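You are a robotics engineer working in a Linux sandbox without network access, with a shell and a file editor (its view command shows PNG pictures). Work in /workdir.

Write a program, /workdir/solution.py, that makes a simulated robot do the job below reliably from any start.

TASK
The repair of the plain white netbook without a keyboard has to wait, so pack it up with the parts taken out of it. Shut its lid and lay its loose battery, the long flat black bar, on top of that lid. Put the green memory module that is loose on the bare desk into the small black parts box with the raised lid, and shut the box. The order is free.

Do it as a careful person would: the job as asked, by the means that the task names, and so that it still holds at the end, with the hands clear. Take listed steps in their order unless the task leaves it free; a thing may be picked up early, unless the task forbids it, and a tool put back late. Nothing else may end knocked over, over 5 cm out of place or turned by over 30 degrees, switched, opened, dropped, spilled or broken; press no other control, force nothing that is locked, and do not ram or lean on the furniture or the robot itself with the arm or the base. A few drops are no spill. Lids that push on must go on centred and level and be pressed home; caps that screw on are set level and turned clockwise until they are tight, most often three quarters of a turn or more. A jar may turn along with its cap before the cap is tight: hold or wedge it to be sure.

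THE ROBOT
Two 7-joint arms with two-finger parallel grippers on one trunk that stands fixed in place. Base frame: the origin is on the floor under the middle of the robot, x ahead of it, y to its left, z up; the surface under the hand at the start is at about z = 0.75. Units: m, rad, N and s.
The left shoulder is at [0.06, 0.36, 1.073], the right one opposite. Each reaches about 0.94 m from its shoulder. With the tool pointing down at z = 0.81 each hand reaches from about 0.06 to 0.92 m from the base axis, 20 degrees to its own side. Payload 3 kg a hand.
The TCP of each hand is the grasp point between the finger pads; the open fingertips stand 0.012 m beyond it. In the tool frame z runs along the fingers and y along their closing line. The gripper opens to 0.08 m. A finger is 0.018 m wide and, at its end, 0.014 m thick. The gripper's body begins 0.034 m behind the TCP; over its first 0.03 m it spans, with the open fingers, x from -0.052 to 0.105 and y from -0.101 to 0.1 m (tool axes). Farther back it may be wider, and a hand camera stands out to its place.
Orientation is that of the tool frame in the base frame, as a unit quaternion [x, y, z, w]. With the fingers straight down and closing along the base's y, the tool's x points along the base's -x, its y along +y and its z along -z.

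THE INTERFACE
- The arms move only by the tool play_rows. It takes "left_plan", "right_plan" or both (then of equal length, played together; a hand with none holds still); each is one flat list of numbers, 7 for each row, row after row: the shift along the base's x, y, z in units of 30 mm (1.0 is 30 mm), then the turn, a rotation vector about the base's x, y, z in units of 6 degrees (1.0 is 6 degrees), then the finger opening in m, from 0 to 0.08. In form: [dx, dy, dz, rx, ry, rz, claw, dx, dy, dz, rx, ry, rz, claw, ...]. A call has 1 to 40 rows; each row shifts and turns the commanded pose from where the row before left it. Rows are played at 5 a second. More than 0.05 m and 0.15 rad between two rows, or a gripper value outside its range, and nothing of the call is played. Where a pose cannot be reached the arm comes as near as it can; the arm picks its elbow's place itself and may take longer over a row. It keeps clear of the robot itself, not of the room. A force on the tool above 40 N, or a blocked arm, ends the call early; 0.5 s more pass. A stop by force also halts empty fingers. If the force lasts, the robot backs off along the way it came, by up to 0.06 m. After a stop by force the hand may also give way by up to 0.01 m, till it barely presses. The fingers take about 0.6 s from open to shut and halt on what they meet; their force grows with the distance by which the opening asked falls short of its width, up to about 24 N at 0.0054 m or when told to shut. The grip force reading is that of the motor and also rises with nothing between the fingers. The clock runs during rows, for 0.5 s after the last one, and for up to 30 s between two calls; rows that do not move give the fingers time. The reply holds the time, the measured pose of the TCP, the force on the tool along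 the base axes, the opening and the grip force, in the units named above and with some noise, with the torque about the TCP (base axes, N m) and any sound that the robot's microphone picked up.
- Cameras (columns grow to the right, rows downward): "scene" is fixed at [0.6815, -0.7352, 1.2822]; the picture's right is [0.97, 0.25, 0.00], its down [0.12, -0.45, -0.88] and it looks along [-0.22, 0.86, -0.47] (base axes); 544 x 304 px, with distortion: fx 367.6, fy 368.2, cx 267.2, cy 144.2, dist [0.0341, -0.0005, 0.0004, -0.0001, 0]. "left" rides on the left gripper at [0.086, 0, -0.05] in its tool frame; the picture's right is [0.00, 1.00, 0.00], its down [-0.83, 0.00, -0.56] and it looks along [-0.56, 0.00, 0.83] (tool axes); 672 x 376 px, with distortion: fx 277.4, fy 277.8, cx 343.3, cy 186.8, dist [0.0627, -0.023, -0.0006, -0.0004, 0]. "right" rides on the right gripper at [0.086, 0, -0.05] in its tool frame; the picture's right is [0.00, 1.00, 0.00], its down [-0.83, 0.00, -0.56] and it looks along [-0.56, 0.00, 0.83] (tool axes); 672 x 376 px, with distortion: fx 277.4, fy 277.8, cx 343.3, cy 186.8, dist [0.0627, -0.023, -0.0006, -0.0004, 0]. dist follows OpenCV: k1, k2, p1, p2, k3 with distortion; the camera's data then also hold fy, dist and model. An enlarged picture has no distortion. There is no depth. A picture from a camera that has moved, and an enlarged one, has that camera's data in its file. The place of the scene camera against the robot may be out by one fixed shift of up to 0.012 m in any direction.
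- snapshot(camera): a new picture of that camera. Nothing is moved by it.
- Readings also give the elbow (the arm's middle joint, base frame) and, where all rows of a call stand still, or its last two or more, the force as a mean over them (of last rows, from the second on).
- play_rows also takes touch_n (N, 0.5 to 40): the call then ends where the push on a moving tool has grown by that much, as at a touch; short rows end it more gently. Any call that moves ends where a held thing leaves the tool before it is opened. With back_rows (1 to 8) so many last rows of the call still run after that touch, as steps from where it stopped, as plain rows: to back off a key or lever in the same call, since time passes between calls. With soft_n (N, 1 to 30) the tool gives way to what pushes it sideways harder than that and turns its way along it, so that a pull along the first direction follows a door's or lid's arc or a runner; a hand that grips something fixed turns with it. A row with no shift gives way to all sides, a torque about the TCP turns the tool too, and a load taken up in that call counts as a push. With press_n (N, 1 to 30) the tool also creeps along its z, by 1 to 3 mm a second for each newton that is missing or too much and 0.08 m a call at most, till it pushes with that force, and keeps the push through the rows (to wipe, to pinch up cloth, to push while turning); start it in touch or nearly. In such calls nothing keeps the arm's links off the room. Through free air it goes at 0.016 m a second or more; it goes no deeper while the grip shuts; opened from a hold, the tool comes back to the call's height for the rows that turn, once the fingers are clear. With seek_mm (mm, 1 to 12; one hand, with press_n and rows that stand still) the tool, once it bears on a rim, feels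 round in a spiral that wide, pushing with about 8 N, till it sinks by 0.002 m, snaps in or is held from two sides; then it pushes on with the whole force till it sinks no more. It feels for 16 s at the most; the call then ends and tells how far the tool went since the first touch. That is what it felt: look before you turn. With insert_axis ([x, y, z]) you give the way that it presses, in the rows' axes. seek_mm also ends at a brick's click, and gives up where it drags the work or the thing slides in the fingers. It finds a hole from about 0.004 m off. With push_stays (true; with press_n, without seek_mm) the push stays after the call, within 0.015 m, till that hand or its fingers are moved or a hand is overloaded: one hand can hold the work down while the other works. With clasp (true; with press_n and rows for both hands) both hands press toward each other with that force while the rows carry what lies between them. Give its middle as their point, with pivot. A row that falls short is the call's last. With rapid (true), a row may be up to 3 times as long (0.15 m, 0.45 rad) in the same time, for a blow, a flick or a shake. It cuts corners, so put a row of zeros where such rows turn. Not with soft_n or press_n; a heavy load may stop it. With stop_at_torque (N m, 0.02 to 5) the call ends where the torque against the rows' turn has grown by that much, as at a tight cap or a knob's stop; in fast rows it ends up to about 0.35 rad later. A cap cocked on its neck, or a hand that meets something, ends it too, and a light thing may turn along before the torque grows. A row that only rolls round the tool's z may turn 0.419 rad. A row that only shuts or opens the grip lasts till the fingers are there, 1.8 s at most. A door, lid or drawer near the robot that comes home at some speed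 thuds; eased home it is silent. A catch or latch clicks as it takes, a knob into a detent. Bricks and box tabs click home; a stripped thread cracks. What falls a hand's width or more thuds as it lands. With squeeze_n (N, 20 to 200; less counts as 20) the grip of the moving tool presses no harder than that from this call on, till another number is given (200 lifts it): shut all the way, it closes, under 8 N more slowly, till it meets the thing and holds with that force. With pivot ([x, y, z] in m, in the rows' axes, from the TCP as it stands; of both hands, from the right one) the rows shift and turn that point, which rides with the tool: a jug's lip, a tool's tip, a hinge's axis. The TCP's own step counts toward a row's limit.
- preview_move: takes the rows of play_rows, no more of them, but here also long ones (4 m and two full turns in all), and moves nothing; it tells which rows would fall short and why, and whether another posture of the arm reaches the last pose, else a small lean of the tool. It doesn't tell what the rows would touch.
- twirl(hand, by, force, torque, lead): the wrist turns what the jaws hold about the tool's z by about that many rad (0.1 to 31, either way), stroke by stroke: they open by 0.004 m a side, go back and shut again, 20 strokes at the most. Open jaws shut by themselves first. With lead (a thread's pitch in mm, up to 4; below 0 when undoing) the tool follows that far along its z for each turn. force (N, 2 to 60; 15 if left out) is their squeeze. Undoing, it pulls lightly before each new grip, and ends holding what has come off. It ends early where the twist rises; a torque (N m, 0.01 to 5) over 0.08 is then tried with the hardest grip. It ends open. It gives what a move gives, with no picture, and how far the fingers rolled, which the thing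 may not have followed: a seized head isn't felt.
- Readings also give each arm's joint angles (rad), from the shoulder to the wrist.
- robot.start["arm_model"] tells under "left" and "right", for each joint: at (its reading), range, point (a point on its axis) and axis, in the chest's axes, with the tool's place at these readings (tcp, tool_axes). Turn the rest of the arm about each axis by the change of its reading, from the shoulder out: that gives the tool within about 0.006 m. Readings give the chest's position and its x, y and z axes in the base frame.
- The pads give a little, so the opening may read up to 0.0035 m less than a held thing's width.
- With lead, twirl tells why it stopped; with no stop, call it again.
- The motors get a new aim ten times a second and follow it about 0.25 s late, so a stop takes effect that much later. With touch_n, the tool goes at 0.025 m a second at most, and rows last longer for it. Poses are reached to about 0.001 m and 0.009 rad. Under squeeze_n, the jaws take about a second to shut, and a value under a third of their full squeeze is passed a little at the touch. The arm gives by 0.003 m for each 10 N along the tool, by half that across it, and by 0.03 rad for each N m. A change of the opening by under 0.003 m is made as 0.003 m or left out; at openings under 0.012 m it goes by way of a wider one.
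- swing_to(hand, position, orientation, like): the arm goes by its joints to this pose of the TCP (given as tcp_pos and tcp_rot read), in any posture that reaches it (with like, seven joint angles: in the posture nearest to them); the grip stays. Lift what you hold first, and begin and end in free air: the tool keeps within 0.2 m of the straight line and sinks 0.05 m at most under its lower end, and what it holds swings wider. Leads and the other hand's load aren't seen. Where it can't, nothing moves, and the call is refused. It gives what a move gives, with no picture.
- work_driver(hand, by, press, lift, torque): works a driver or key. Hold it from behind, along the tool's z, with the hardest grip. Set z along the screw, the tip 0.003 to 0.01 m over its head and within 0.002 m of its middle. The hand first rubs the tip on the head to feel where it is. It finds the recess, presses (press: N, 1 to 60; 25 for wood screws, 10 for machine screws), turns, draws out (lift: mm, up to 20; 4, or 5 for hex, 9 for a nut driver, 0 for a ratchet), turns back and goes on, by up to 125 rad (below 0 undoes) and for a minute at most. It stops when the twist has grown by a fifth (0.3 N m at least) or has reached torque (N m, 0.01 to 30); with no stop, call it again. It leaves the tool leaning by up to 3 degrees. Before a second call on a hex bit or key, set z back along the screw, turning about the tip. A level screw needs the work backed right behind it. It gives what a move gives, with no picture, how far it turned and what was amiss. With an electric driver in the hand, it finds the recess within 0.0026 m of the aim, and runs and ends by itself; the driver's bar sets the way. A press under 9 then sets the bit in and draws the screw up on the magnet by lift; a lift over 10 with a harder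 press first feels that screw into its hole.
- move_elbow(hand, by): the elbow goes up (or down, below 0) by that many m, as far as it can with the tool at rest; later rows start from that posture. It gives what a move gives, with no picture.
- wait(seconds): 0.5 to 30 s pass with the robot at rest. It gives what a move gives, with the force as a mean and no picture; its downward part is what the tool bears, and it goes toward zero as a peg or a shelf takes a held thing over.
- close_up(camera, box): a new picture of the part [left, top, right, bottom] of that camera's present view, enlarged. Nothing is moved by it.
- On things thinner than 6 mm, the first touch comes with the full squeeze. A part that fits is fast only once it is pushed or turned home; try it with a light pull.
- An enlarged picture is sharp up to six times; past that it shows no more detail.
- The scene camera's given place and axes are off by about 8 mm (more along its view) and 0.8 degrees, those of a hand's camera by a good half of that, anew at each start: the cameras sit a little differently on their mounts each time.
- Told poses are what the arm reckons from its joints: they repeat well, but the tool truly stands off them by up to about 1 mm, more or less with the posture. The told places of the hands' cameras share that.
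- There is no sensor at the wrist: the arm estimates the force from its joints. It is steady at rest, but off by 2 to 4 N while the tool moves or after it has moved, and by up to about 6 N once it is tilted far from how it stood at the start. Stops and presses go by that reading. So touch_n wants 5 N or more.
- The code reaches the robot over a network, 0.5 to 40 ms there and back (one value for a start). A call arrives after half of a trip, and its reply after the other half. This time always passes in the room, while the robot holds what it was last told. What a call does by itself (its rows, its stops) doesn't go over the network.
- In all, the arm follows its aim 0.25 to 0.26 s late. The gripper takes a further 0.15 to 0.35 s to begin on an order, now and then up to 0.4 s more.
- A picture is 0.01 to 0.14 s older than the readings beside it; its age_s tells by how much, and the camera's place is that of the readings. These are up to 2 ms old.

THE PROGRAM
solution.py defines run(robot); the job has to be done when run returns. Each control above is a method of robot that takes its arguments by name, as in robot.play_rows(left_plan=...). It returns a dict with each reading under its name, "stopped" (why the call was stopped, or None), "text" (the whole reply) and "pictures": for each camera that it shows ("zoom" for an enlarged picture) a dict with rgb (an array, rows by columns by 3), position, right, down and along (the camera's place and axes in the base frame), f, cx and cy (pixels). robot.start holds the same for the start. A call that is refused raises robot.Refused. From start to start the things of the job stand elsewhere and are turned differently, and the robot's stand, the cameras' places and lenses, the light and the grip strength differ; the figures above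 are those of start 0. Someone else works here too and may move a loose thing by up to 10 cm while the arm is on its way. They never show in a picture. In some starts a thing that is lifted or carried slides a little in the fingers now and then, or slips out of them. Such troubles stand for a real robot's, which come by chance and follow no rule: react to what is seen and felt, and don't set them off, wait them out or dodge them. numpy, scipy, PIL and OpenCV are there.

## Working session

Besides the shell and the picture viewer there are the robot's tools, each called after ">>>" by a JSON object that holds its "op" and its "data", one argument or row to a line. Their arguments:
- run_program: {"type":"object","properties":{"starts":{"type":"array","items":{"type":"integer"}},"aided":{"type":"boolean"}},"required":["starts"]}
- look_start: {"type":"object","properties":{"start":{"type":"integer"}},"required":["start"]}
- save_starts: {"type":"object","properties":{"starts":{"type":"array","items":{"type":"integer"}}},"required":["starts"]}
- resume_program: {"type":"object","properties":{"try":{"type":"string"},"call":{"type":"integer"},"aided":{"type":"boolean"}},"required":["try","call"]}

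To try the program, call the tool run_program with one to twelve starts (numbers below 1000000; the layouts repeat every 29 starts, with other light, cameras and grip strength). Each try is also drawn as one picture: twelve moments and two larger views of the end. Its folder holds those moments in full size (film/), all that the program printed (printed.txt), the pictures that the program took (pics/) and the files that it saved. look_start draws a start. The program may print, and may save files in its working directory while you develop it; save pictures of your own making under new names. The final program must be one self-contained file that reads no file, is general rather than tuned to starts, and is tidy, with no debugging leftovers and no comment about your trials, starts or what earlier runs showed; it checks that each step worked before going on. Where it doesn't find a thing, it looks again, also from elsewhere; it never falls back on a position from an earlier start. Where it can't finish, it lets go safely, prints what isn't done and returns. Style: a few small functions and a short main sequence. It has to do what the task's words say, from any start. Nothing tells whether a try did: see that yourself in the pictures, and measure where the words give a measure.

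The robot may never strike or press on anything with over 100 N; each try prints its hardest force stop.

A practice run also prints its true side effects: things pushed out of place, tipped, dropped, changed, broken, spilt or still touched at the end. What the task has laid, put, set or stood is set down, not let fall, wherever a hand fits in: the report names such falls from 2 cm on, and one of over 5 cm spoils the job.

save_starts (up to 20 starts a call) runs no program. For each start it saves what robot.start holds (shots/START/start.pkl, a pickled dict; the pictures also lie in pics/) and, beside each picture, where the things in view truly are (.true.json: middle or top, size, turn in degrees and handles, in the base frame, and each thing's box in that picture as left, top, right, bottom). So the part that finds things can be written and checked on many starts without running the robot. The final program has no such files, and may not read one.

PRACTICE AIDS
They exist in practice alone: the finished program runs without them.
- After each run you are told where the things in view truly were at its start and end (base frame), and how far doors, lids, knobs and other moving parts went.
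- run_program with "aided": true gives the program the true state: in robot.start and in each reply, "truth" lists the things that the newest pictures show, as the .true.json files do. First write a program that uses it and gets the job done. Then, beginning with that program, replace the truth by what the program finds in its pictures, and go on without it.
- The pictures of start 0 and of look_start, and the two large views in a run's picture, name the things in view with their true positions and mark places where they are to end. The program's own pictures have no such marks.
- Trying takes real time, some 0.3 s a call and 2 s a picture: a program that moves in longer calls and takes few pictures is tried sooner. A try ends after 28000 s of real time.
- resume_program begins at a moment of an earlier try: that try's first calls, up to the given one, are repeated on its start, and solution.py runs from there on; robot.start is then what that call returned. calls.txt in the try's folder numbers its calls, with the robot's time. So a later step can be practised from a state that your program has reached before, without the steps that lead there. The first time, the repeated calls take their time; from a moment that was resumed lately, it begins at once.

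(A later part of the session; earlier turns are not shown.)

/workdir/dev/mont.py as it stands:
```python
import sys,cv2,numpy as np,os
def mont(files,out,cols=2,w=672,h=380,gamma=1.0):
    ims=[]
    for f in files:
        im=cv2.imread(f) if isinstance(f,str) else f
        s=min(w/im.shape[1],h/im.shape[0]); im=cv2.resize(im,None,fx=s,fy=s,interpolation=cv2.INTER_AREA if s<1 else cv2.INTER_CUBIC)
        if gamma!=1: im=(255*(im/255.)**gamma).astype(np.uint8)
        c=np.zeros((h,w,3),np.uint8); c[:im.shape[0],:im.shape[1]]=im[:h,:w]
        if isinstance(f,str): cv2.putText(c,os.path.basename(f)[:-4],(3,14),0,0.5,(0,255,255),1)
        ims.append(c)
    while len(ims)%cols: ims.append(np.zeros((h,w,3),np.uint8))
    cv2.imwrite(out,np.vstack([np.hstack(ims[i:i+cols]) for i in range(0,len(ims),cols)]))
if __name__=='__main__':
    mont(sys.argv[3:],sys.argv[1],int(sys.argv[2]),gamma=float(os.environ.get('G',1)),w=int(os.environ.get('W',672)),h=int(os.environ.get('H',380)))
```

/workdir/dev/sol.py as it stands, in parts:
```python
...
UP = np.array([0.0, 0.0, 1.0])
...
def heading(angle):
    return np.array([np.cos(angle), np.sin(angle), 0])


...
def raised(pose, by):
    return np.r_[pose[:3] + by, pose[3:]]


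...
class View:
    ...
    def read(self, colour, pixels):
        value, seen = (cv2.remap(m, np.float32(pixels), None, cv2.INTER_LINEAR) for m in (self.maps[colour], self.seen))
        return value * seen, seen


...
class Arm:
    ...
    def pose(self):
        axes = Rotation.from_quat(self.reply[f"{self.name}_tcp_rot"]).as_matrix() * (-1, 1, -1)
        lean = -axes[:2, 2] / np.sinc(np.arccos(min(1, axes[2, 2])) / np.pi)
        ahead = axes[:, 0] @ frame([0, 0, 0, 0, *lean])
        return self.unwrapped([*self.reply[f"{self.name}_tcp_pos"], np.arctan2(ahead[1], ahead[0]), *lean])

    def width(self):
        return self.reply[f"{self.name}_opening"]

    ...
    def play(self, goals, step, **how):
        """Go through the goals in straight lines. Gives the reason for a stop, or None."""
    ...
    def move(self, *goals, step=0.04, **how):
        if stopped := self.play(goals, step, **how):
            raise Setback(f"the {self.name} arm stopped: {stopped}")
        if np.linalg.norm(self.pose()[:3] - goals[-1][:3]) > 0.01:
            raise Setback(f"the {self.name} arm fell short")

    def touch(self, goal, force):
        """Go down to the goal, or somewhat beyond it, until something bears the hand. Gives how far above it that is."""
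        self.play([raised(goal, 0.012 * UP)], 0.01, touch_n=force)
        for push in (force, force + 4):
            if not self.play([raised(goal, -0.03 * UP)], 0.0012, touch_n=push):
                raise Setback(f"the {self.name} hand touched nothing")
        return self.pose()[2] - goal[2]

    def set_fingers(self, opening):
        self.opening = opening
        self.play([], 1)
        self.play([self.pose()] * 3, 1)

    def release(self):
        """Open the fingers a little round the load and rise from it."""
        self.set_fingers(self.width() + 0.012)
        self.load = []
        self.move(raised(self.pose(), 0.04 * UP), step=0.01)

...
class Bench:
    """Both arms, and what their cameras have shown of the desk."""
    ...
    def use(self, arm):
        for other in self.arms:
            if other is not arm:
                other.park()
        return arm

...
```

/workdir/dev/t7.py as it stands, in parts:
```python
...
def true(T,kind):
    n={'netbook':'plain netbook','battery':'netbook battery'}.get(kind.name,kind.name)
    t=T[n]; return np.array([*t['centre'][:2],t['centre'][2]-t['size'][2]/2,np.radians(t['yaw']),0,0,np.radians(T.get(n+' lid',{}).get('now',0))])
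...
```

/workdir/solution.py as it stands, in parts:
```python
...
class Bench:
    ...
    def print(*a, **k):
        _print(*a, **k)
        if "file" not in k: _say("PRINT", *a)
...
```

```bash
cd /workdir/dev; cat maps.py; cat v.py; grep -n "plan_grip\|plan_drop\| view " /workdir/runs/016_start406/log.txt | sed -n 60,140p | cut -c1-170
```

```text
import sys,pickle,glob,cv2,numpy as np
from mont import mont
ims=[]
for a in sys.argv[1:]:
    r,i=a.split(':'); M=pickle.load(open(glob.glob(f'/workdir/runs/{r}*')[0]+'/maps.pkl','rb'))
    ims.append(cv2.resize(cv2.applyColorMap(np.uint8(np.clip(M[int(i)]/130,0,1)*255),cv2.COLORMAP_TURBO)[::-1,::-1],None,fx=2,fy=2,interpolation=0))
mont(ims,'/workdir/view/m.png',3,480,420)
import sys,pickle,cv2,numpy as np,glob
from mont import mont
exec(open('/workdir/dev/sol.py').read())
np.set_printoptions(precision=3,suppress=True,linewidth=200)
def views(run):
    out=[]
    for cam,p,h in pickle.load(open(glob.glob(f'/workdir/runs/{run}*')[0]+'/views.pkl','rb')):
        p['rgb']=cv2.imdecode(p['rgb'],1); out.append((cam,p,h))
    return out
def show(vs,things=(),cols=3,w=560,maps=True):
    ims=[]
    for cam,p,h in vs:
        v=View(cam,p).without(h,24); a=p['rgb'][...,::-1].copy()
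        m=(np.dstack([v.maps['white'],v.maps['green'],v.maps['wood']])*255*(.4+.6*v.seen[...,None])+60*(1-v.seen[...,None])).astype(np.uint8)
        for t in things:
            for b in t.corners(): cv2.polylines(m,[cv2.convexHull(np.int32(v.project(b)*16))],True,(0,255,255),1,16,4)
        ims.append(np.vstack([a,m]) if maps else a)
    mont(ims,'/workdir/view/m.png',cols,w,int(w*ims[0].shape[0]/672))
if __name__=='__main__':
    V=views(sys.argv[1]); show([V[int(i)] for i in sys.argv[2].split(',')])
94:  240    plan_drop 0.88 [ 0.736 -0.015  0.776  2.71  -0.148  0.106] gap 0.018 margin 0.020 spare 0.024
95:  240 plan_grip right -0.009714285714285715 -0.2 [ 0.342 -0.14   0.762  1.567  0.     0.   ] 0.05399999999999999
96:  241    plan_drop 1.31 [ 0.73  -0.01   0.782  2.716 -0.229  0.178] gap 0.017 margin 0.020 spare 0.020
97:  241 plan_grip right 0.009714285714285715 -0.2 [ 0.342 -0.159  0.762  1.567  0.     0.   ] 0.05399999999999999
98:  242    plan_drop 0.57 [ 0.743 -0.019  0.771  2.706 -0.072  0.016] gap 0.020 margin 0.021 spare 0.026
99:  242 plan_grip right -0.01942857142857143 0.09 [ 0.342 -0.13   0.762  1.567  0.     0.   ] 0.05399999999999999
100:  242    plan_drop 1.81 [ 0.724 -0.007  0.789  2.726 -0.293  0.251] gap 0.016 margin 0.020 spare 0.018
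101:  242 plan_grip right 0.01942857142857143 0.09 [ 0.342 -0.169  0.762  1.567  0.     0.   ] 0.05399999999999999
102:  243    plan_drop 0.42 [ 0.75  -0.022  0.771  2.71   0.039  0.01 ] gap 0.024 margin 0.021 spare 0.039
108:  260 view 28 right [ 0.342 -0.245  0.813]
114:  269 view 29 left [ 0.65  -0.103  1.051]
115:  272 view 30 left [0.7   0.102 1.05 ]
116:  275 view 31 left [ 0.848 -0.043  1.05 ]
117:  281 view 32 right [0.653 0.075 1.052]
118:  284 view 33 right [ 0.698 -0.127  1.05 ]
119:  287 view 34 right [0.851 0.012 1.051]
121:  296 view 35 right [ 0.336 -0.081  1.021]
122:  299 view 36 right [ 0.383 -0.253  1.021]
123:  302 view 37 right [ 0.51  -0.125  1.022]
125:  304 plan_grip left 0.0 -0.01 [ 0.362 -0.148  0.762  4.495 -0.    -0.   ] 0.046
126:  306    plan_drop 1.86 [ 0.736 -0.015  0.773 -3.583 -0.096 -0.006] gap 0.014 margin 0.018 spare 0.011
127:  306 plan_grip left -0.009714285714285715 -0.2 [ 0.364 -0.158  0.762  4.495 -0.    -0.   ] 0.05399999999999999
128:  308    plan_drop 4.4 [ 0.732 -0.011  0.776 -3.587 -0.158 -0.037] gap 0.010 margin 0.015 spare 0.009
129:  308 plan_grip left 0.009714285714285715 0.28 [ 0.365 -0.138  0.762  4.495 -0.    -0.   ] 0.046
130:  309    plan_drop 0.9 [ 0.741 -0.02   0.771 -3.582 -0.048 -0.037] gap 0.018 margin 0.020 spare 0.015
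131:  309 plan_grip left -0.01942857142857143 0.09 [ 0.362 -0.167  0.762  4.495 -0.    -0.   ] 0.05399999999999999
132:  311    plan_drop 10.79 [ 0.727 -0.007  0.78  -3.592 -0.203 -0.019] gap 0.007 margin 0.012 spare 0.005
133:  311 plan_grip left 0.01942857142857143 1.15 [ 0.367 -0.129  0.762  4.495 -0.    -0.   ] 0.046
134:  312    plan_drop 0.58 [ 0.75  -0.021  0.772 -3.58   0.054  0.005] gap 0.024 margin 0.021 spare 0.020
135:  312 plan_grip right 0.0 -0.01 [ 0.362 -0.148  0.762  1.353  0.     0.   ] 0.046
136:  313    plan_drop 0.95 [ 0.736 -0.014  0.776  2.707 -0.151  0.106] gap 0.018 margin 0.020 spare 0.024
137:  313 plan_grip right -0.009714285714285715 0.28 [ 0.365 -0.138  0.762  1.353  0.     0.   ] 0.046
138:  315    plan_drop 1.38 [ 0.729 -0.01   0.782  2.711 -0.235  0.178] gap 0.017 margin 0.020 spare 0.019
139:  315 plan_grip right 0.009714285714285715 -0.2 [ 0.364 -0.158  0.762  1.353  0.     0.   ] 0.05399999999999999
140:  317    plan_drop 0.62 [ 0.743 -0.018  0.771  2.702 -0.057  0.053] gap 0.020 margin 0.021 spare 0.031
141:  317 plan_grip right -0.01942857142857143 1.15 [ 0.367 -0.129  0.762  1.353  0.     0.   ] 0.046
142:  318    plan_drop 1.89 [ 0.724 -0.006  0.789  2.725 -0.293  0.255] gap 0.017 margin 0.020 spare 0.018
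143:  318 plan_grip right 0.01942857142857143 0.09 [ 0.362 -0.167  0.762  1.353  0.     0.   ] 0.05399999999999999
144:  319    plan_drop 0.45 [ 0.75  -0.021  0.772  2.701  0.046  0.004] gap 0.024 margin 0.021 spare 0.040
150:  333 view 38 right [ 0.347 -0.242  0.814]
156:  345 view 39 left [ 0.649 -0.1    1.049]
157:  348 view 40 left [0.7   0.102 1.052]
158:  351 view 41 left [ 0.848 -0.044  1.05 ]
159:  358 view 42 right [0.653 0.076 1.05 ]
160:  361 view 43 right [ 0.696 -0.129  1.051]
161:  364 view 44 right [0.851 0.014 1.05 ]
163:  374 view 45 left [ 0.595 -0.194  1.02 ]
164:  377 view 46 left [ 0.667 -0.027  1.02 ]
165:  380 view 47 left [ 0.774 -0.172  1.02 ]
166:  386 view 48 right [ 0.62  -0.045  1.021]
167:  389 view 49 right [ 0.635 -0.226  1.019]
168:  392 view 50 right [ 0.784 -0.121  1.022]
170:  394 plan_grip left 0.0 85.56 [ 0.66  -0.097  0.762  5.499  0.    -0.   ] 0.046
171:  395    plan_drop 1.92 [ 0.736 -0.016  0.773 -3.575 -0.098 -0.013] gap 0.014 margin 0.018 spare 0.011
172:  395 plan_grip left -0.009714285714285715 74.59 [ 0.667 -0.104  0.762  5.499  0.    -0.   ] 0.046
173:  396    plan_drop 4.37 [ 0.731 -0.013  0.776 -3.582 -0.156 -0.027] gap 0.011 margin 0.015 spare 0.008
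174:  396 plan_grip left 0.009714285714285715 76.38 [ 0.667 -0.104  0.762  2.357 -0.     0.   ] 0.046
175:  397    plan_drop 0.73 [ 0.741 -0.021  0.772 -3.575 -0.06  -0.056] gap 0.018 margin 0.021 spare 0.015
176:  397 plan_grip left -0.01942857142857143 58.29 [ 0.674 -0.111  0.762  5.499  0.    -0.   ] 0.046
177:  397    plan_drop 10.63 [ 0.722 -0.017  0.78  -3.589 -0.223 -0.067] gap 0.007 margin 0.013 spare 0.006
178:  397 plan_grip left 0.01942857142857143 42.87 [ 0.674 -0.111  0.762  2.357 -0.     0.   ] 0.046
179:  398    plan_drop 0.43 [ 0.75  -0.023  0.772 -3.575  0.034 -0.035] gap 0.023 margin 0.021 spare 0.020
180:  398 plan_grip right 0.0 58.64 [ 0.665 -0.096  0.764  2.357 -0.177  0.177] 0.038000000000000006
181:  399    plan_drop 0.74 [ 0.735 -0.014  0.775  2.709 -0.142  0.098] gap 0.017 margin 0.020 spare 0.025
182:  399 plan_grip right -0.009714285714285715 63.08 [ 0.669 -0.106  0.764  5.499 -0.177  0.177] 0.046
183:  400    plan_drop 1.54 [ 0.732 -0.013  0.791  2.713 -0.185  0.127] gap 0.019 margin 0.020 spare 0.024
184:  400 plan_grip right 0.009714285714285715 41.77 [ 0.669 -0.106  0.764  2.357 -0.177  0.177] 0.046
185:  401    plan_drop 0.41 [ 0.743 -0.018  0.777  2.706 -0.105  0.08 ] gap 0.024 margin 0.021 spare 0.025
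186:  401 plan_grip right -0.01942857142857143 54.53 [ 0.676 -0.113  0.764  5.499 -0.177  0.177] 0.046
187:  402    plan_drop 1.85 [ 0.727 -0.009  0.799  2.704 -0.242  0.178] gap 0.017 margin 0.021 spare 0.021
188:  402 plan_grip right 0.01942857142857143 31.24 [ 0.676 -0.113  0.764  2.357 -0.177  0.177] 0.046
189:  403    plan_drop 0.38 [ 0.752 -0.022  0.779  2.705 -0.092  0.081] gap 0.029 margin 0.021 spare 0.022
195:  424 view 51 left [ 0.649 -0.101  1.05 ]
196:  427 view 52 left [0.7   0.102 1.05 ]
197:  429 view 53 left [ 0.848 -0.044  1.049]
198:  436 view 54 right [0.652 0.076 1.05 ]
199:  439 view 55 right [ 0.696 -0.129  1.05 ]
200:  442 view 56 right [0.851 0.014 1.05 ]
202:  451 view 57 left [ 0.58 -0.16  1.02]
203:  454 view 58 left [0.649 0.009 1.02 ]
204:  456 view 59 left [ 0.759 -0.133  1.02 ]
```

```bash
cd /workdir/dev; grep -n "plan_shut" /workdir/runs/016_start427/log.txt | cut -c1-200; grep -n "None" /workdir/runs/016_start414/log.txt | cut -c1-170; grep -n -i "40\|force" /workdir/runs/016_start414/calls.txt | cut -c1-200 | head -30
```

```text
12:   50 plan_shut left 2.59 entry [ 0.626  0.318  0.877 -2.489 -0.408 -0.175] press [ 0.419  0.202  0.8   -2.489 -0.003 -0.003]
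13:   61 plan_shut right 75.26 entry [0.657 0.287 0.894 2.152 0.22  0.375] press [ 0.44   0.164  0.801  2.152 -0.029 -0.045]
127:  325 plan_shut left 0.79 entry [ 0.818  0.118  0.873  1.     0.04  -0.081] press [ 0.796  0.006  0.799  1.     0.153 -0.073]
128:  329 plan_shut right 9.67 entry [0.822 0.12  0.885 2.381 0.545 0.3  ] press [0.795 0.006 0.8   2.381 0.207 0.014]
139:  372 plan_shut left 0.99 entry [ 0.833  0.115  0.872  1.016  0.078 -0.109] press [ 0.811  0.003  0.8    1.016  0.22  -0.109]
140:  376 plan_shut right 9.59 entry [0.822 0.12  0.886 2.388 0.533 0.322] press [0.795 0.006 0.8   2.388 0.191 0.117]
151:  418 plan_shut left 1.57 entry [ 0.819  0.123  0.875 -0.839  0.087  0.015] press [ 0.796  0.006  0.8   -0.839  0.216  0.093]
152:  423 plan_shut right 9.64 entry [0.822 0.12  0.885 2.386 0.527 0.328] press [0.796 0.006 0.8   2.386 0.18  0.083]
14:   78 play left t 71.7 {'touch_n': 9} at [ 0.601  0.327  0.932 -2.499 -0.413 -0.17 ] F [-1.8, -1.2, -3.5] open 0.0 None  
15:   79 play left t 75.5 {'touch_n': 9} at [ 0.577  0.318  0.88  -2.499 -0.411 -0.171] F [-1.1, -1.8, -0.9] open 0.0 None  
16:   95 play left t 95.9 {'touch_n': 14} at [ 0.323  0.177  0.842 -2.505  0.001 -0.008] F [0.1, -0.9, -2.4] open 0.0 None  
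17:   96 play left t 99.0 {'touch_n': 9} at [ 0.37   0.202  0.849 -2.503 -0.001 -0.009] F [-0.8, -0.3, -2.2] open 0.0 None  
18:   98 play left t 101.2 {'touch_n': 12} at [ 0.369  0.202  0.812 -2.503 -0.001 -0.009] F [0.2, -0.7, -1.0] open 0.0 None  
50:  157 play right t 166.8 {'touch_n': 9} at [ 0.601 -0.23   0.833 -0.002  0.004  0.002] F [0.1, -0.1, -0.2] open 0.0619 None  
51:  158 play right t 169.8 {'touch_n': 6} at [ 0.601 -0.23   0.775 -0.002  0.004  0.002] F [-1.3, 0.2, 0.1] open 0.0619 None  
54:  162 play right t 176.9 {} at [ 0.601 -0.23   0.766 -0.002  0.006  0.002] F [-1.5, -1.3, 7.3] open 0.0458 None  
58:  166 play right t 180.1 {} at [ 0.601 -0.23   0.824 -0.002  0.004  0.002] F [0.4, 0.1, -2.8] open 0.0458 None  
59:  175 play right t 189.4 {} at [ 0.368  0.2    0.822  2.064  0.005 -0.003] F [-0.3, 0.9, -1.9] open 0.0458 None  
60:  176 play right t 190.4 {'touch_n': 6} at [ 0.368  0.2    0.816  2.074  0.005 -0.003] F [-0.8, 0.6, -2.1] open 0.0458 None  
63:  182 play right t 196.3 {} at [ 0.368  0.2    0.803  2.064  0.004 -0.005] F [-1.0, 1.0, -0.6] open 0.0578 None  
64:  183 play right t 197.6 {} at [ 0.368  0.2    0.803  2.064  0.004 -0.005] F [-1.0, 1.1, -0.6] open 0.0578 None  
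103:  270 play right t 298.4 {'touch_n': 9} at [ 0.392 -0.169  0.833  1.576  0.003 -0.003] F [-1.4, 1.7, -1.3] open 0.054 None  
104:  271 play right t 301.5 {'touch_n': 6} at [ 0.393 -0.17   0.774  1.576 -0.009  0.006] F [-0.1, 0.6, 0.3] open 0.054 None  
107:  275 play right t 308.6 {} at [ 0.393 -0.17   0.762  1.568 -0.003  0.   ] F [-1.8, 0.9, 0.3] open 0.0298 None  
111:  280 play right t 311.1 {} at [ 0.393 -0.17   0.777  1.568 -0.003  0.   ] F [-1.0, -0.8, -0.1] open 0.0298 None  
112:  286 play right t 317.5 {} at [ 0.866 -0.03   0.825  2.707  0.402  0.219] F [-0.9, -0.1, -0.2] open 0.0298 None  
113:  287 play right t 319.2 {'touch_n': 6} at [ 0.865 -0.031  0.799  2.715  0.4    0.234] F [0.0, 0.8, -0.2] open 0.0298 None  
116:  298 play right t 326.8 {} at [ 0.865 -0.031  0.784  2.707  0.398  0.22 ] F [-1.2, -0.2, 4.0] open 0.0415 None  
117:  299 play right t 328.1 {} at [ 0.865 -0.031  0.784  2.705  0.398  0.218] F [-1.2, -0.4, 4.1] open 0.0415 None  
129:  356 play right t 390.7 {'touch_n': 9} at [ 0.733  0.023  0.935  2.511  0.058 -0.029] F [-0.1, 0.8, -0.4] open 0.0 None  
130:  358 play right t 394.6 {'touch_n': 9} at [ 0.735  0.022  0.874  2.511  0.058 -0.029] F [-0.5, 0.3, -0.8] open 0.0 None  
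131:  368 play right t 404.6 {'touch_n': 14} at [ 0.829 -0.068  0.82   2.518  0.152  0.041] F [-1.1, 0.6, 0.4] open 0.0 None  
132:  369 play right t 406.4 {'touch_n': 9} at [ 0.817 -0.055  0.828  2.509  0.156  0.046] F [-0.3, -0.6, 0.3] open 0.0 None  
133:  370 play right t 407.8 {'touch_n': 12} at [ 0.817 -0.055  0.811  2.509  0.156  0.046] F [-0.8, 0.4, 0.5] open 0.0 None  
40:40 122.1 s play_rows
134:134 403.1 s play_rows
135:135 404.6 s play_rows
136:136 406.4 s play_rows
137:137 407.8 s play_rows
140:140 416.6 s play_rows
```

```bash
cd /workdir/dev; python3 maps.py 016_start406:1 016_start406:2 016_start406:4 016_start427:3 016_start427:2 016_start414:2; cp /workdir/view/m.png /workdir/view/m1.png; python3 v.py 016_start406 45,46,47,48,49,50; ls /workdir/runs/016_start414; cat /workdir/runs/016_start414/printed.txt
```

```text
calls.txt
film
film.png
log.txt
maps.pkl
pics
printed.txt
solution.py
views.pkl
```

View /workdir/view/m1.png

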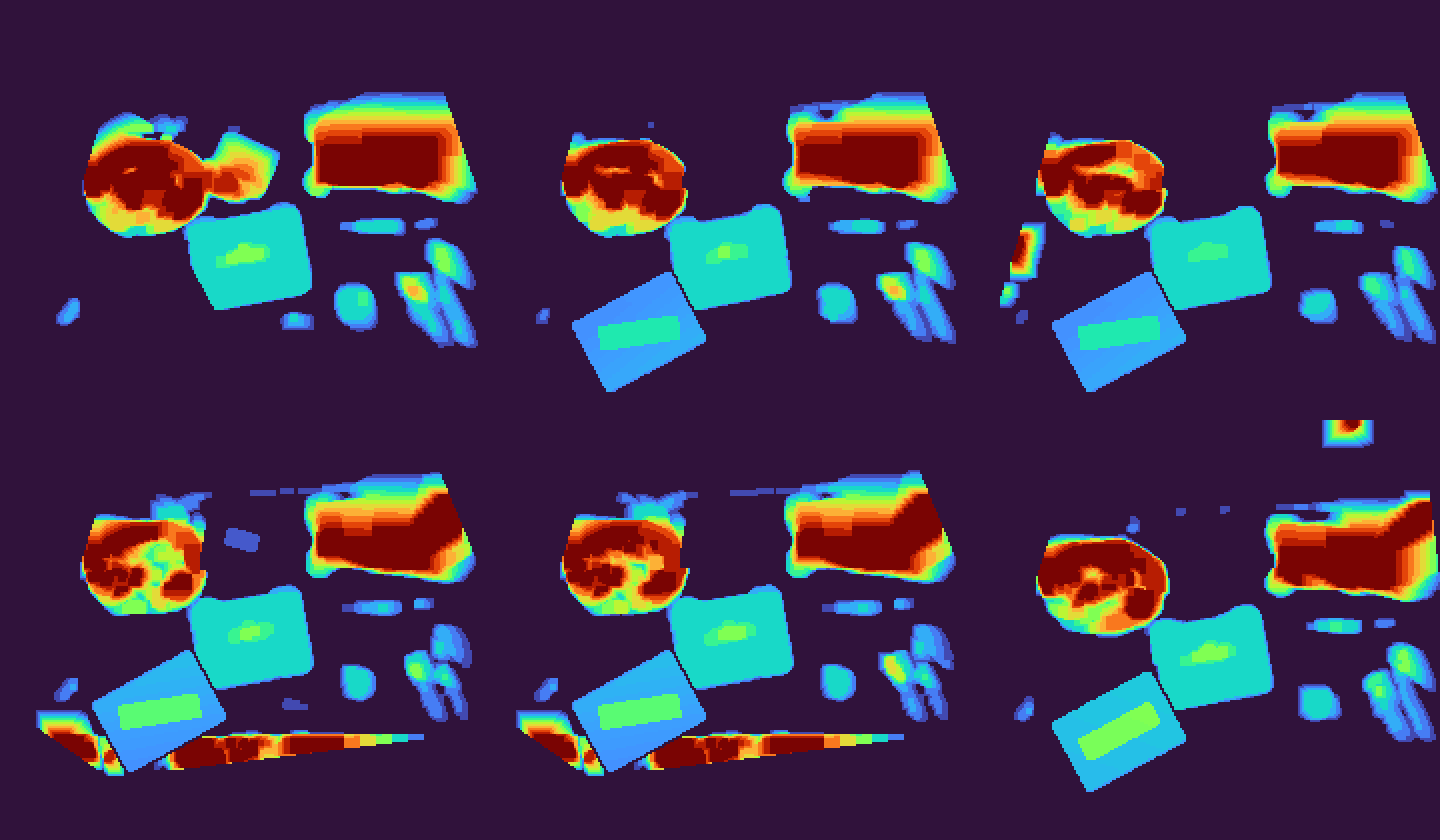

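View /workdir/view/m.png

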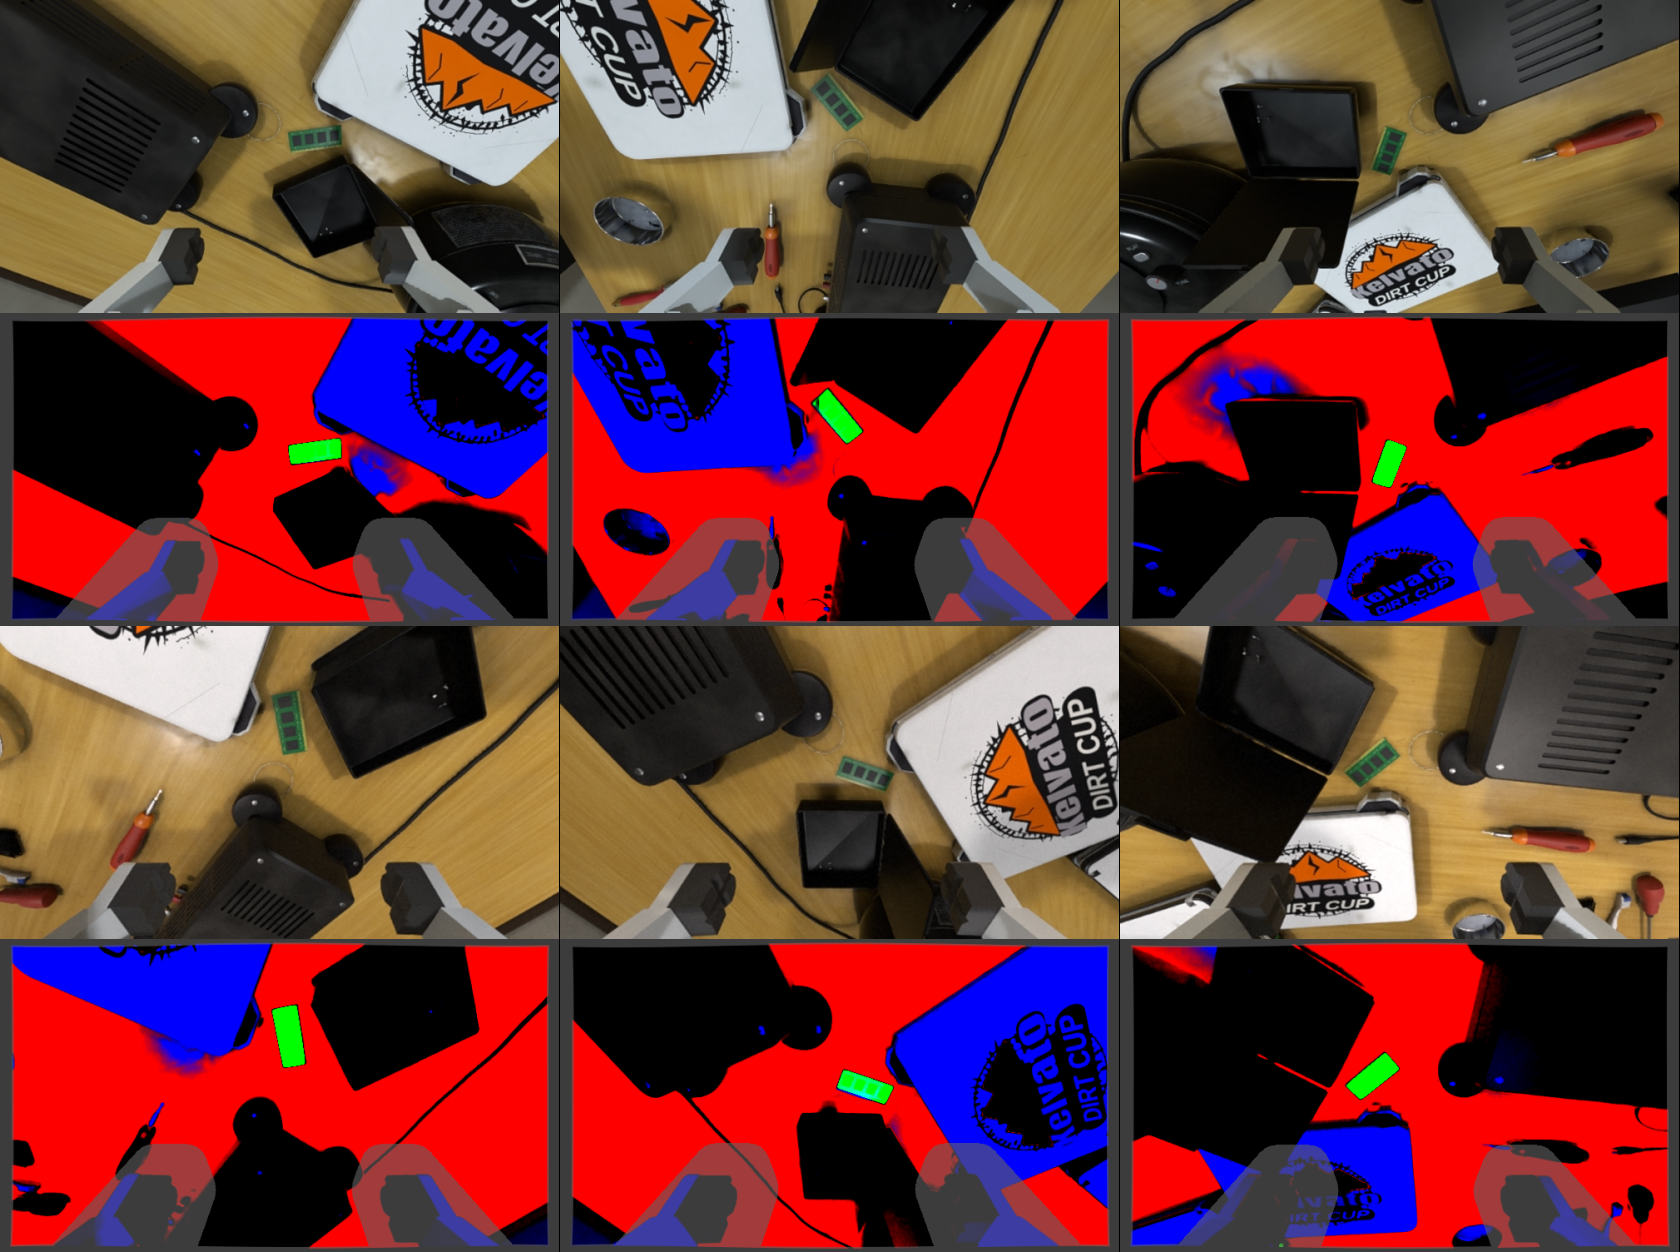

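```bash
cd /workdir/runs; ls; for d in 01[0-6]_*; do echo "== $d $(grep -c picked $d/log.txt 2>/dev/null)"; grep -h "SLIP\|left the tool\|lost\|slipped" $d/log.txt 2>/dev/null | cut -c1-150; done
```

```text
003_start1
004_start0
005_start0
006_start0
007_start15
007_start8
008_start101
008_start102
008_start103
008_start104
008_start105
008_start106
008_start107
008_start108
008_start109
008_start110
008_start111
008_start112
009_start0
010_start201
010_start202
010_start203
010_start204
011_start0
012_start0
013_start291
013_start292
013_start295
013_start298
013_start300
013_start302
013_start307
013_start308
013_start310
013_start311
013_start316
013_start317
014_start298
015_start298
016_start406
016_start408
016_start414
016_start424
016_start427
016_start433
== 010_start201 0
== 010_start202 0
== 010_start203 0
== 010_start204 0
  355 play left t 612.2 {} at [ 0.665  0.012  0.916 -1.508  0.122 -0.057] F [1.2, 0.1, 0.4] open 0.0092 stopped in row 10 (left hand): the held thing 
  355 PRINT Setback: the left arm stopped: stopped in row 10 (left hand): the held thing left the tool; the commanded pose is now the measured one
  445 play left t 805.7 {'touch_n': 6} at [ 0.688 -0.003  0.778 -1.727  0.001 -0.004] F [0.7, 1.5, 0.5] open 0.0 stopped in row 12 (left hand): the he
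== 011_start0 
== 012_start0 
== 013_start291 3
  417 play left t 324.8 {} at [0.707 0.019 0.907 0.685 0.139 0.058] F [0.2, -1.1, -0.7] open 0.0 stopped in row 24 (left hand): the held thing left th
  417 PRINT Setback: the left arm stopped: stopped in row 24 (left hand): the held thing left the tool; the commanded pose is now the measured one
== 013_start292 2
  523 play right t 395.0 {} at [ 0.749 -0.084  0.924  3.43   0.106 -0.132] F [0.6, 1.2, -2.2] open 0.0 stopped in row 27 (right hand): the held thing 
  523 PRINT Setback: the right arm stopped: stopped in row 27 (right hand): the held thing left the tool; the commanded pose is now the measured one
== 013_start295 4
  425 play right t 322.1 {'touch_n': 6} at [ 0.735 -0.016  0.808  0.37   0.136  0.113] F [-0.7, 0.9, -0.7] open 0.0 stopped in row 11 (right hand): th
  599 play left t 473.5 {} at [ 0.719 -0.022  0.914  0.255 -0.023  0.009] F [-1.1, -1.3, 0.7] open 0.0198 stopped in row 6 (left hand): the held thing
  599 PRINT Setback: the left arm stopped: stopped in row 6 (left hand): the held thing left the tool; the commanded pose is now the measured one
== 013_start298 1
== 013_start300 2
== 013_start302 3
== 013_start307 3
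  464 play left t 321.4 {} at [ 0.337 -0.12   0.84  -4.71   0.001 -0.001] F [1.0, -0.7, -0.1] open 0.0 stopped in row 7 (left hand): the held thing le
  464 PRINT Setback: the left arm stopped: stopped in row 7 (left hand): the held thing left the tool; the commanded pose is now the measured one
== 013_start308 2
== 013_start310 2
== 013_start311 5
  311 play right t 216.1 {} at [ 0.65  -0.227  0.832  0.006  0.006  0.   ] F [0.9, -1.4, 2.2] open 0.0172 stopped in row 6 (right hand): the held thin
  311 PRINT Setback: the right arm stopped: stopped in row 6 (right hand): the held thing left the tool; the commanded pose is now the measured one
  725 play right t 553.0 {} at [ 0.447 -0.129  0.807  1.593 -0.003 -0.   ] F [-1.9, -1.3, 0.0] open 0.0 stopped in row 4 (right hand): the held thing 
  725 PRINT Setback: the right arm stopped: stopped in row 4 (right hand): the held thing left the tool; the commanded pose is now the measured one
== 013_start316 6
  231 play right t 176.0 {} at [ 0.55  -0.232  0.81   0.002  0.     0.   ] F [-0.4, -0.3, 0.0] open 0.0212 stopped in row 4 (right hand): the held thi
  231 PRINT Setback: the right arm stopped: stopped in row 4 (right hand): the held thing left the tool; the commanded pose is now the measured one
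  454 play right t 366.2 {} at [ 0.532 -0.237  0.82  -0.01  -0.    -0.004] F [0.8, 1.9, 1.5] open 0.0 stopped in row 5 (right hand): the held thing le
  454 PRINT Setback: the right arm stopped: stopped in row 5 (right hand): the held thing left the tool; the commanded pose is now the measured one
  844 play right t 705.5 {} at [ 0.701 -0.072  0.907 -0.153  0.161  0.038] F [0.5, 1.0, -0.3] open 0.0 stopped in row 23 (right hand): the held thing 
  844 PRINT Setback: the right arm stopped: stopped in row 23 (right hand): the held thing left the tool; the commanded pose is now the measured one
== 013_start317 4
  261 play right t 180.0 {} at [ 0.55  -0.229  0.848 -0.006 -0.002 -0.004] F [0.6, -0.5, 0.8] open 0.0346 stopped in row 8 (right hand): the held thin
  261 PRINT Setback: the right arm stopped: stopped in row 8 (right hand): the held thing left the tool; the commanded pose is now the measured one
  365 play right t 271.3 {} at [ 0.567 -0.227  0.915 -0.002  0.002 -0.   ] F [0.2, -1.7, -0.1] open 0.0362 stopped in row 14 (right hand): the held th
  365 PRINT Setback: the right arm stopped: stopped in row 14 (right hand): the held thing left the tool; the commanded pose is now the measured one
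== 014_start298 
== 015_start298 
== 016_start406 3
  263 play right t 308.4 {} at [ 0.408 -0.154  0.816  1.799 -0.019  0.002] F [-0.4, 0.5, 0.3] open 0.0 SLIP  
  263 PRINT Setback: the right hand lost what it held
  338 play right t 401.7 {} at [ 0.679 -0.131  0.863  2.7   -0.059  0.056] F [-1.0, -0.6, 1.4] open 0.0 SLIP  
  338 PRINT Setback: the right hand lost what it held
== 016_start408 3
  155 play right t 178.7 {} at [ 0.55  -0.228  0.825  0.004  0.004  0.002] F [0.7, 0.1, -1.2] open 0.0359 SLIP  
  155 PRINT Setback: the right hand lost what it held
== 016_start414 2
== 016_start424 2
== 016_start427 2
== 016_start433 2
```

```bash
cd /workdir/runs; grep -h "stopped in" 016_start414/log.txt 016_start408/log.txt | sed 's/.*stopped in/stopped in/' | sed 's/row [0-9]*/row N/' | sort | uniq -c; grep -v play_rows 016_start414/calls.txt | grep -v snapshot; sed -n 36,50p 016_start414/calls.txt; grep -v play_rows 016_start408/calls.txt | grep -v snapshot
```

```text
      1 stopped in row N (left hand): the force on the tool changed by as muc  THUD
      2 stopped in row N (left hand): the force on the tool changed by as much  
      1 stopped in row N (left hand): the force on the tool passed its limit   
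     12 stopped in row N (right hand): the force on the tool changed by as mu  
      2 stopped in row N (right hand): the force on the tool changed by as mu CLICK 
      9 stopped in row N (right hand): the force on the tool changed by as muc  
      1 stopped in row N (right hand): the force on the tool passed its limit  
2 3.3 s swing_to
10 20.7 s swing_to
18 43.1 s swing_to
43 132.6 s swing_to
70 206.9 s swing_to
84 246.8 s swing_to
116 338.7 s swing_to
124 359.4 s swing_to
142 422.9 s swing_to
36 113.8 s play_rows
37 113.8 s snapshot
38 117.9 s play_rows
39 118.0 s snapshot
40 122.1 s play_rows
41 122.1 s snapshot
42 131.5 s play_rows
43 132.6 s swing_to
44 135.5 s play_rows
45 135.5 s snapshot
46 139.7 s play_rows
47 139.7 s snapshot
48 143.9 s play_rows
49 143.9 s snapshot
50 161.0 s play_rows
2 3.3 s swing_to
10 20.6 s swing_to
18 42.8 s swing_to
43 131.6 s swing_to
62 184.3 s swing_to
70 204.4 s swing_to
97 273.7 s swing_to
111 313.5 s swing_to
137 386.3 s swing_to
145 407.3 s swing_to
178 502.3 s swing_to
186 523.2 s swing_to
204 588.5 s swing_to
```

```bash
cd /workdir/runs; grep -B3 -A3 "passed its limit" 016_start414/log.txt 016_start408/log.txt | cut -c1-230; grep -h "passed its limit" 0*/log.txt | cut -c1-200
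```

```text
016_start414/log.txt-  148    plan_drop 0.41 [ 0.385  0.168  0.803  2.066 -0.003 -0.003] gap 0.051 margin 0.038 spare 0.182
016_start414/log.txt-  157 play right t 166.8 {'touch_n': 9} at [ 0.601 -0.23   0.833 -0.002  0.004  0.002] F [0.1, -0.1, -0.2] open 0.0619 None  
016_start414/log.txt-  158 play right t 169.8 {'touch_n': 6} at [ 0.601 -0.23   0.775 -0.002  0.004  0.002] F [-1.3, 0.2, 0.1] open 0.0619 None  
016_start414/log.txt:  160 play right t 172.9 {'touch_n': 6} at [ 0.601 -0.23   0.762 -0.002  0.004  0.002] F [0.6, -0.7, 1.6] open 0.0619 stopped in row 14 (right hand): the force on the tool passed its limit  
016_start414/log.txt-  161 play right t 174.4 {'touch_n': 10} at [ 0.601 -0.23   0.763 -0.002  0.004  0.002] F [1.3, -1.2, 0.3] open 0.0619 stopped in row 5 (right hand): the force on the tool changed by as muc  
016_start414/log.txt-  162 play right t 176.9 {} at [ 0.601 -0.23   0.766 -0.002  0.006  0.002] F [-1.5, -1.3, 7.3] open 0.0458 None  
016_start414/log.txt-  164 view 15 right [ 0.516 -0.23   0.816]
--
016_start408/log.txt-   84 play left t 98.6 {'touch_n': 14} at [ 0.276  0.17   0.84   0.36  -0.026  0.03 ] F [0.2, 0.0, -0.1] open 0.0 None  
016_start408/log.txt-   86 play left t 101.7 {'touch_n': 9} at [ 0.32   0.195  0.847  0.374 -0.014  0.032] F [-0.7, 0.5, -0.8] open 0.0 None  
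016_start408/log.txt-   87 play left t 103.8 {'touch_n': 12} at [ 0.321  0.196  0.813  0.376 -0.024  0.038] F [0.8, 0.6, 1.9] open 0.0 None  
016_start408/log.txt:   89 play left t 106.9 {'touch_n': 12} at [ 0.321  0.196  0.8    0.376 -0.019  0.037] F [-0.3, 3.6, 2.4] open 0.0 stopped in row 13 (left hand): the force on the tool passed its limit   
016_start408/log.txt-   90 play left t 108.0 {'touch_n': 16} at [ 0.321  0.196  0.8    0.376 -0.019  0.037] F [-1.5, 2.1, 3.0] open 0.0 stopped in row 3 (left hand): the force on the tool changed by as much  
016_start408/log.txt-   94 view 9 left [0.215 0.089 1.131]
016_start408/log.txt-   98 view 10 left [0.329 0.332 1.13 ]
  240 play right t 402.1 {'touch_n': 6} at [ 0.342 -0.171  0.763  1.585  0.001  0.004] F [1.7, 0.8, -0.7] open 0.054 stopped in row 12 (right hand): the force on the tool passed its limit  
   89 play left t 106.9 {'touch_n': 12} at [ 0.321  0.196  0.8    0.376 -0.019  0.037] F [-0.3, 3.6, 2.4] open 0.0 stopped in row 13 (left hand): the force on the tool passed its limit   
  160 play right t 172.9 {'touch_n': 6} at [ 0.601 -0.23   0.762 -0.002  0.004  0.002] F [0.6, -0.7, 1.6] open 0.0619 stopped in row 14 (right hand): the force on the tool passed its limit  
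```

```bash
cd /workdir/dev; cat probe.py; cat sub.py; sed -n 128,165p ../runs/016_start406/calls.txt; diff <(cat sol.py) ../runs/015_start298/solution.py | tail -30
```

```text
def run(robot):
    out = open("probe.txt", "w")
    r = robot.start
    for name, s, like in (("right", -1, [0.248, 0.106, 0.087, 1.801, -0.01, 1.236, 0.337]), ("right", -1, [0.248, 0.106, 0.087, 1.801, -0.01, 1.236, 0.337]), ("left", 1, [0.038, -0.387, 0.052, 2.262, 0.021, 1.267, 0.08])):
        try:
            r = robot.swing_to(hand=name, position=[0.38, 0.52 * s, 1.1], orientation=[0, 1, 0, 0], like=like)
            print(r["t"], r["stopped"], r[name + "_joint angles"], r[name + "_elbow"], r[name + "_tcp_pos"], file=out)
        except robot.Refused as e: print("refused", e, file=out)
def sub(f,*pairs):
    s=open('/workdir/dev/parts/'+f).read()
    for a,b in zip(pairs[::2],pairs[1::2]):
        if isinstance(a,tuple): i=s.index(a[0]); j=s.index(a[1],i) if a[1] else len(s); s=s[:i]+b+s[j:]; continue
        assert s.count(a)==1,(f,a,s.count(a)); s=s.replace(a,b)
    open('/workdir/dev/parts/'+f,'w').write(s)
128 366.4 s play_rows
129 366.4 s snapshot
130 379.6 s play_rows
131 385.4 s play_rows
132 388.4 s play_rows
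133 391.3 s play_rows
134 392.7 s play_rows
135 393.6 s play_rows
136 394.9 s play_rows
137 396.2 s play_rows
138 396.3 s snapshot
139 398.1 s play_rows
140 401.7 s play_rows
141 403.2 s play_rows
142 407.9 s play_rows
143 409.8 s swing_to
144 413.9 s play_rows
145 414.0 s snapshot
146 418.1 s play_rows
147 418.2 s snapshot
148 422.4 s play_rows
149 422.4 s snapshot
150 428.4 s play_rows
151 430.3 s swing_to
152 434.4 s play_rows
153 434.4 s snapshot
154 438.6 s play_rows
155 438.6 s snapshot
156 442.8 s play_rows
157 442.9 s snapshot
158 450.8 s play_rows
159 452.7 s swing_to
160 457.3 s play_rows
161 457.3 s snapshot
162 461.5 s play_rows
163 461.5 s snapshot
164 465.7 s play_rows
165 465.8 s snapshot
<     finally:
<         bench.known[kind.name] = Thing(kind, [*arm.pose()[:2], DESK, drop[3], 0, 0, 0])
---
>     _, arm, load, grip, opening, drop = min(plan_transfers(bench, thing, holder, height), key=lambda p: p[0])
>     pick(bench, arm, thing, load, grip, opening)
>     bench.carry(arm, drop)
>     bench.confirm(arm, holder)
>     if arm.touch(drop, 6) > 0.016:
>         raise Setback(f"something is in the way of the {kind.name}")
641c619,620
<     if not bench.locate(holder_kind).holds(bench.locate(kind)):
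---
>     bench.known[kind.name] = Thing(kind, [*posed(load, drop).mean(axis=0), drop[3], 0, 0, 0])
>     if bench.locate(holder_kind).margin(bench.locate(kind).corners()[0]) < 0:
648c627
<         if arm.load:
---
>         if arm.load and arm.width() > 0.01:
651a631
>         arm.load = []
679a660,668
> 
> def run(robot):
>     out = open("probe.txt", "w")
>     r = robot.start
>     for name, s, like in (("right", -1, [0.248, 0.106, 0.087, 1.801, -0.01, 1.236, 0.337]), ("right", -1, [0.248, 0.106, 0.087, 1.801, -0.01, 1.236, 0.337]), ("left", 1, [0.038, -0.387, 0.052, 2.262, 0.021, 1.267, 0.08])):
>         try:
>             r = robot.swing_to(hand=name, position=[0.38, 0.52 * s, 1.1], orientation=[0, 1, 0, 0], like=like)
>             print(r["t"], r["stopped"], r[name + "_joint angles"], r[name + "_elbow"], r[name + "_tcp_pos"], file=out)
>         except robot.Refused as e: print("refused", e, file=out)
```

```bash
cd /workdir/dev; cat > probe.py <<'EOF'

def run(robot):
    np.set_printoptions(precision=4, suppress=True, linewidth=200)
    out = open("probe.txt", "w", buffering=1)
    bench = Bench(robot); arm = bench.use(bench.arms[1])
    def truth():
        r = robot.snapshot(camera="right")
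        for t in r["truth"]:
            if t["name"] == "memory module": return np.array(t["middle"]), np.radians(t["turn"] if "turn" in t else [v for k, v in t.items() if "turn" in k][0])
        print(r["truth"], file=out)
    arm.move(np.array([0.34, -0.15, 0.9, 1.57, 0, 0]))
    print([t for t in robot.snapshot(camera="right")["truth"] if "module" in str(t)], file=out)
    def near(yaw): return 1.0 + (yaw - 1.0 + np.pi / 2) % np.pi - np.pi / 2
    for twist in (0.3, -0.6, 0.9, -1.15):
        at, yaw = truth(); pose = np.array([*at[:2], 0.762, near(yaw + twist), 0, 0])
        arm.opening = 0.08; arm.move(raised(pose, 0.05 * UP)); arm.touch(pose, 6); arm.move(raised(arm.pose(), 0.0003 * UP))
        arm.set_fingers(0); a, y = truth()
        print("twist", twist, "width", arm.width(), "rel yaw", (y - arm.pose()[3] + np.pi / 2) % np.pi - np.pi / 2, "moved", a - at, file=out)
        arm.release()
    for shift, turn, press, along in (((0.04, 0), 0, 5, 0), ((-0.04, 0), 0.6, 5, 0), ((0, 0), -0.6, 5, 0), ((0.04, 0), 0, 5, 0.02), ((-0.04, 0), 0, 0, 0)):
        at, yaw = truth(); pose = np.array([*(at + along * heading(yaw))[:2], 0.764, 1.0, 0, 0])
        arm.opening = 0; arm.move(raised(pose, 0.04 * UP)); arm.set_fingers(0); h = arm.touch(pose, 6)
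        try: arm.play([arm.pose() + (*shift, 0, turn, 0, 0)], 0.004, **({"press_n": press} if press else {}))
        except Exception as e: print("exc", e, file=out)
        f = arm.reply["right_force"]; p = arm.pose(); arm.move(raised(arm.pose(), 0.05 * UP)); a, y = truth()
        print("drag", shift, turn, press, along, "touch", h, "moved", a - at, "turned", y - yaw, "F", f, p, arm.reply["stopped"], file=out)
EOF
cat sol.py probe.py > ../solution.py; python3 - <<'EOF'
import json,glob
print(open(sorted(glob.glob('/workdir/shots/0/pics/*right*.true.json')+glob.glob('/workdir/shots/0/*right*.true.json'))[0]).read()[:600])
EOF
```

```text
{"time_s": 0.0, "things": [{"name": "plain netbook lid", "centre": [0.448, 0.272, 0.843], "handles": [[0.504, 0.303, 0.909]], "moves": "turns", "axis": [-0.48, 0.88, 0.0], "pivot": [0.395, 0.243, 0.782], "now": 134.3, "shut_open": [0.0, 115.0]}, {"name": "netbook battery", "centre": [0.55, -0.225, 0.759], "size": [0.188, 0.046, 0.018], "yaw": 0.0, "tilt": 0, "foot_top_z": [0.75, 0.768], "box": [272, -6, 317, 90]}, {"name": "plain netbook", "centre": [0.32, 0.202, 0.761], "size": [0.266, 0.184, 0.022], "yaw": -61.0, "tilt": 0, "foot_top_z": [0.75, 0.772]}, {"name": "memory module", "centre": [0
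```

```bash
cd /workdir/dev; python3 - <<'EOF'
s=open('probe.py').read()
i=s.index('        for t in r["truth"]:'); j=s.index('        print(r["truth"]')
s=s[:i]+'''        T = r["truth"]; T = T["things"] if isinstance(T, dict) else T
        for t in T:
            if t["name"] == "memory module": return np.array(t["centre"]), np.radians(t["yaw"])
'''+s[j:]
s=s.replace('''    print([t for t in robot.snapshot(camera="right")["truth"] if "module" in str(t)], file=out)\n''','')
open('probe.py','w').write(s)
EOF
cat sol.py probe.py > ../solution.py
```

```text
(no output)
```

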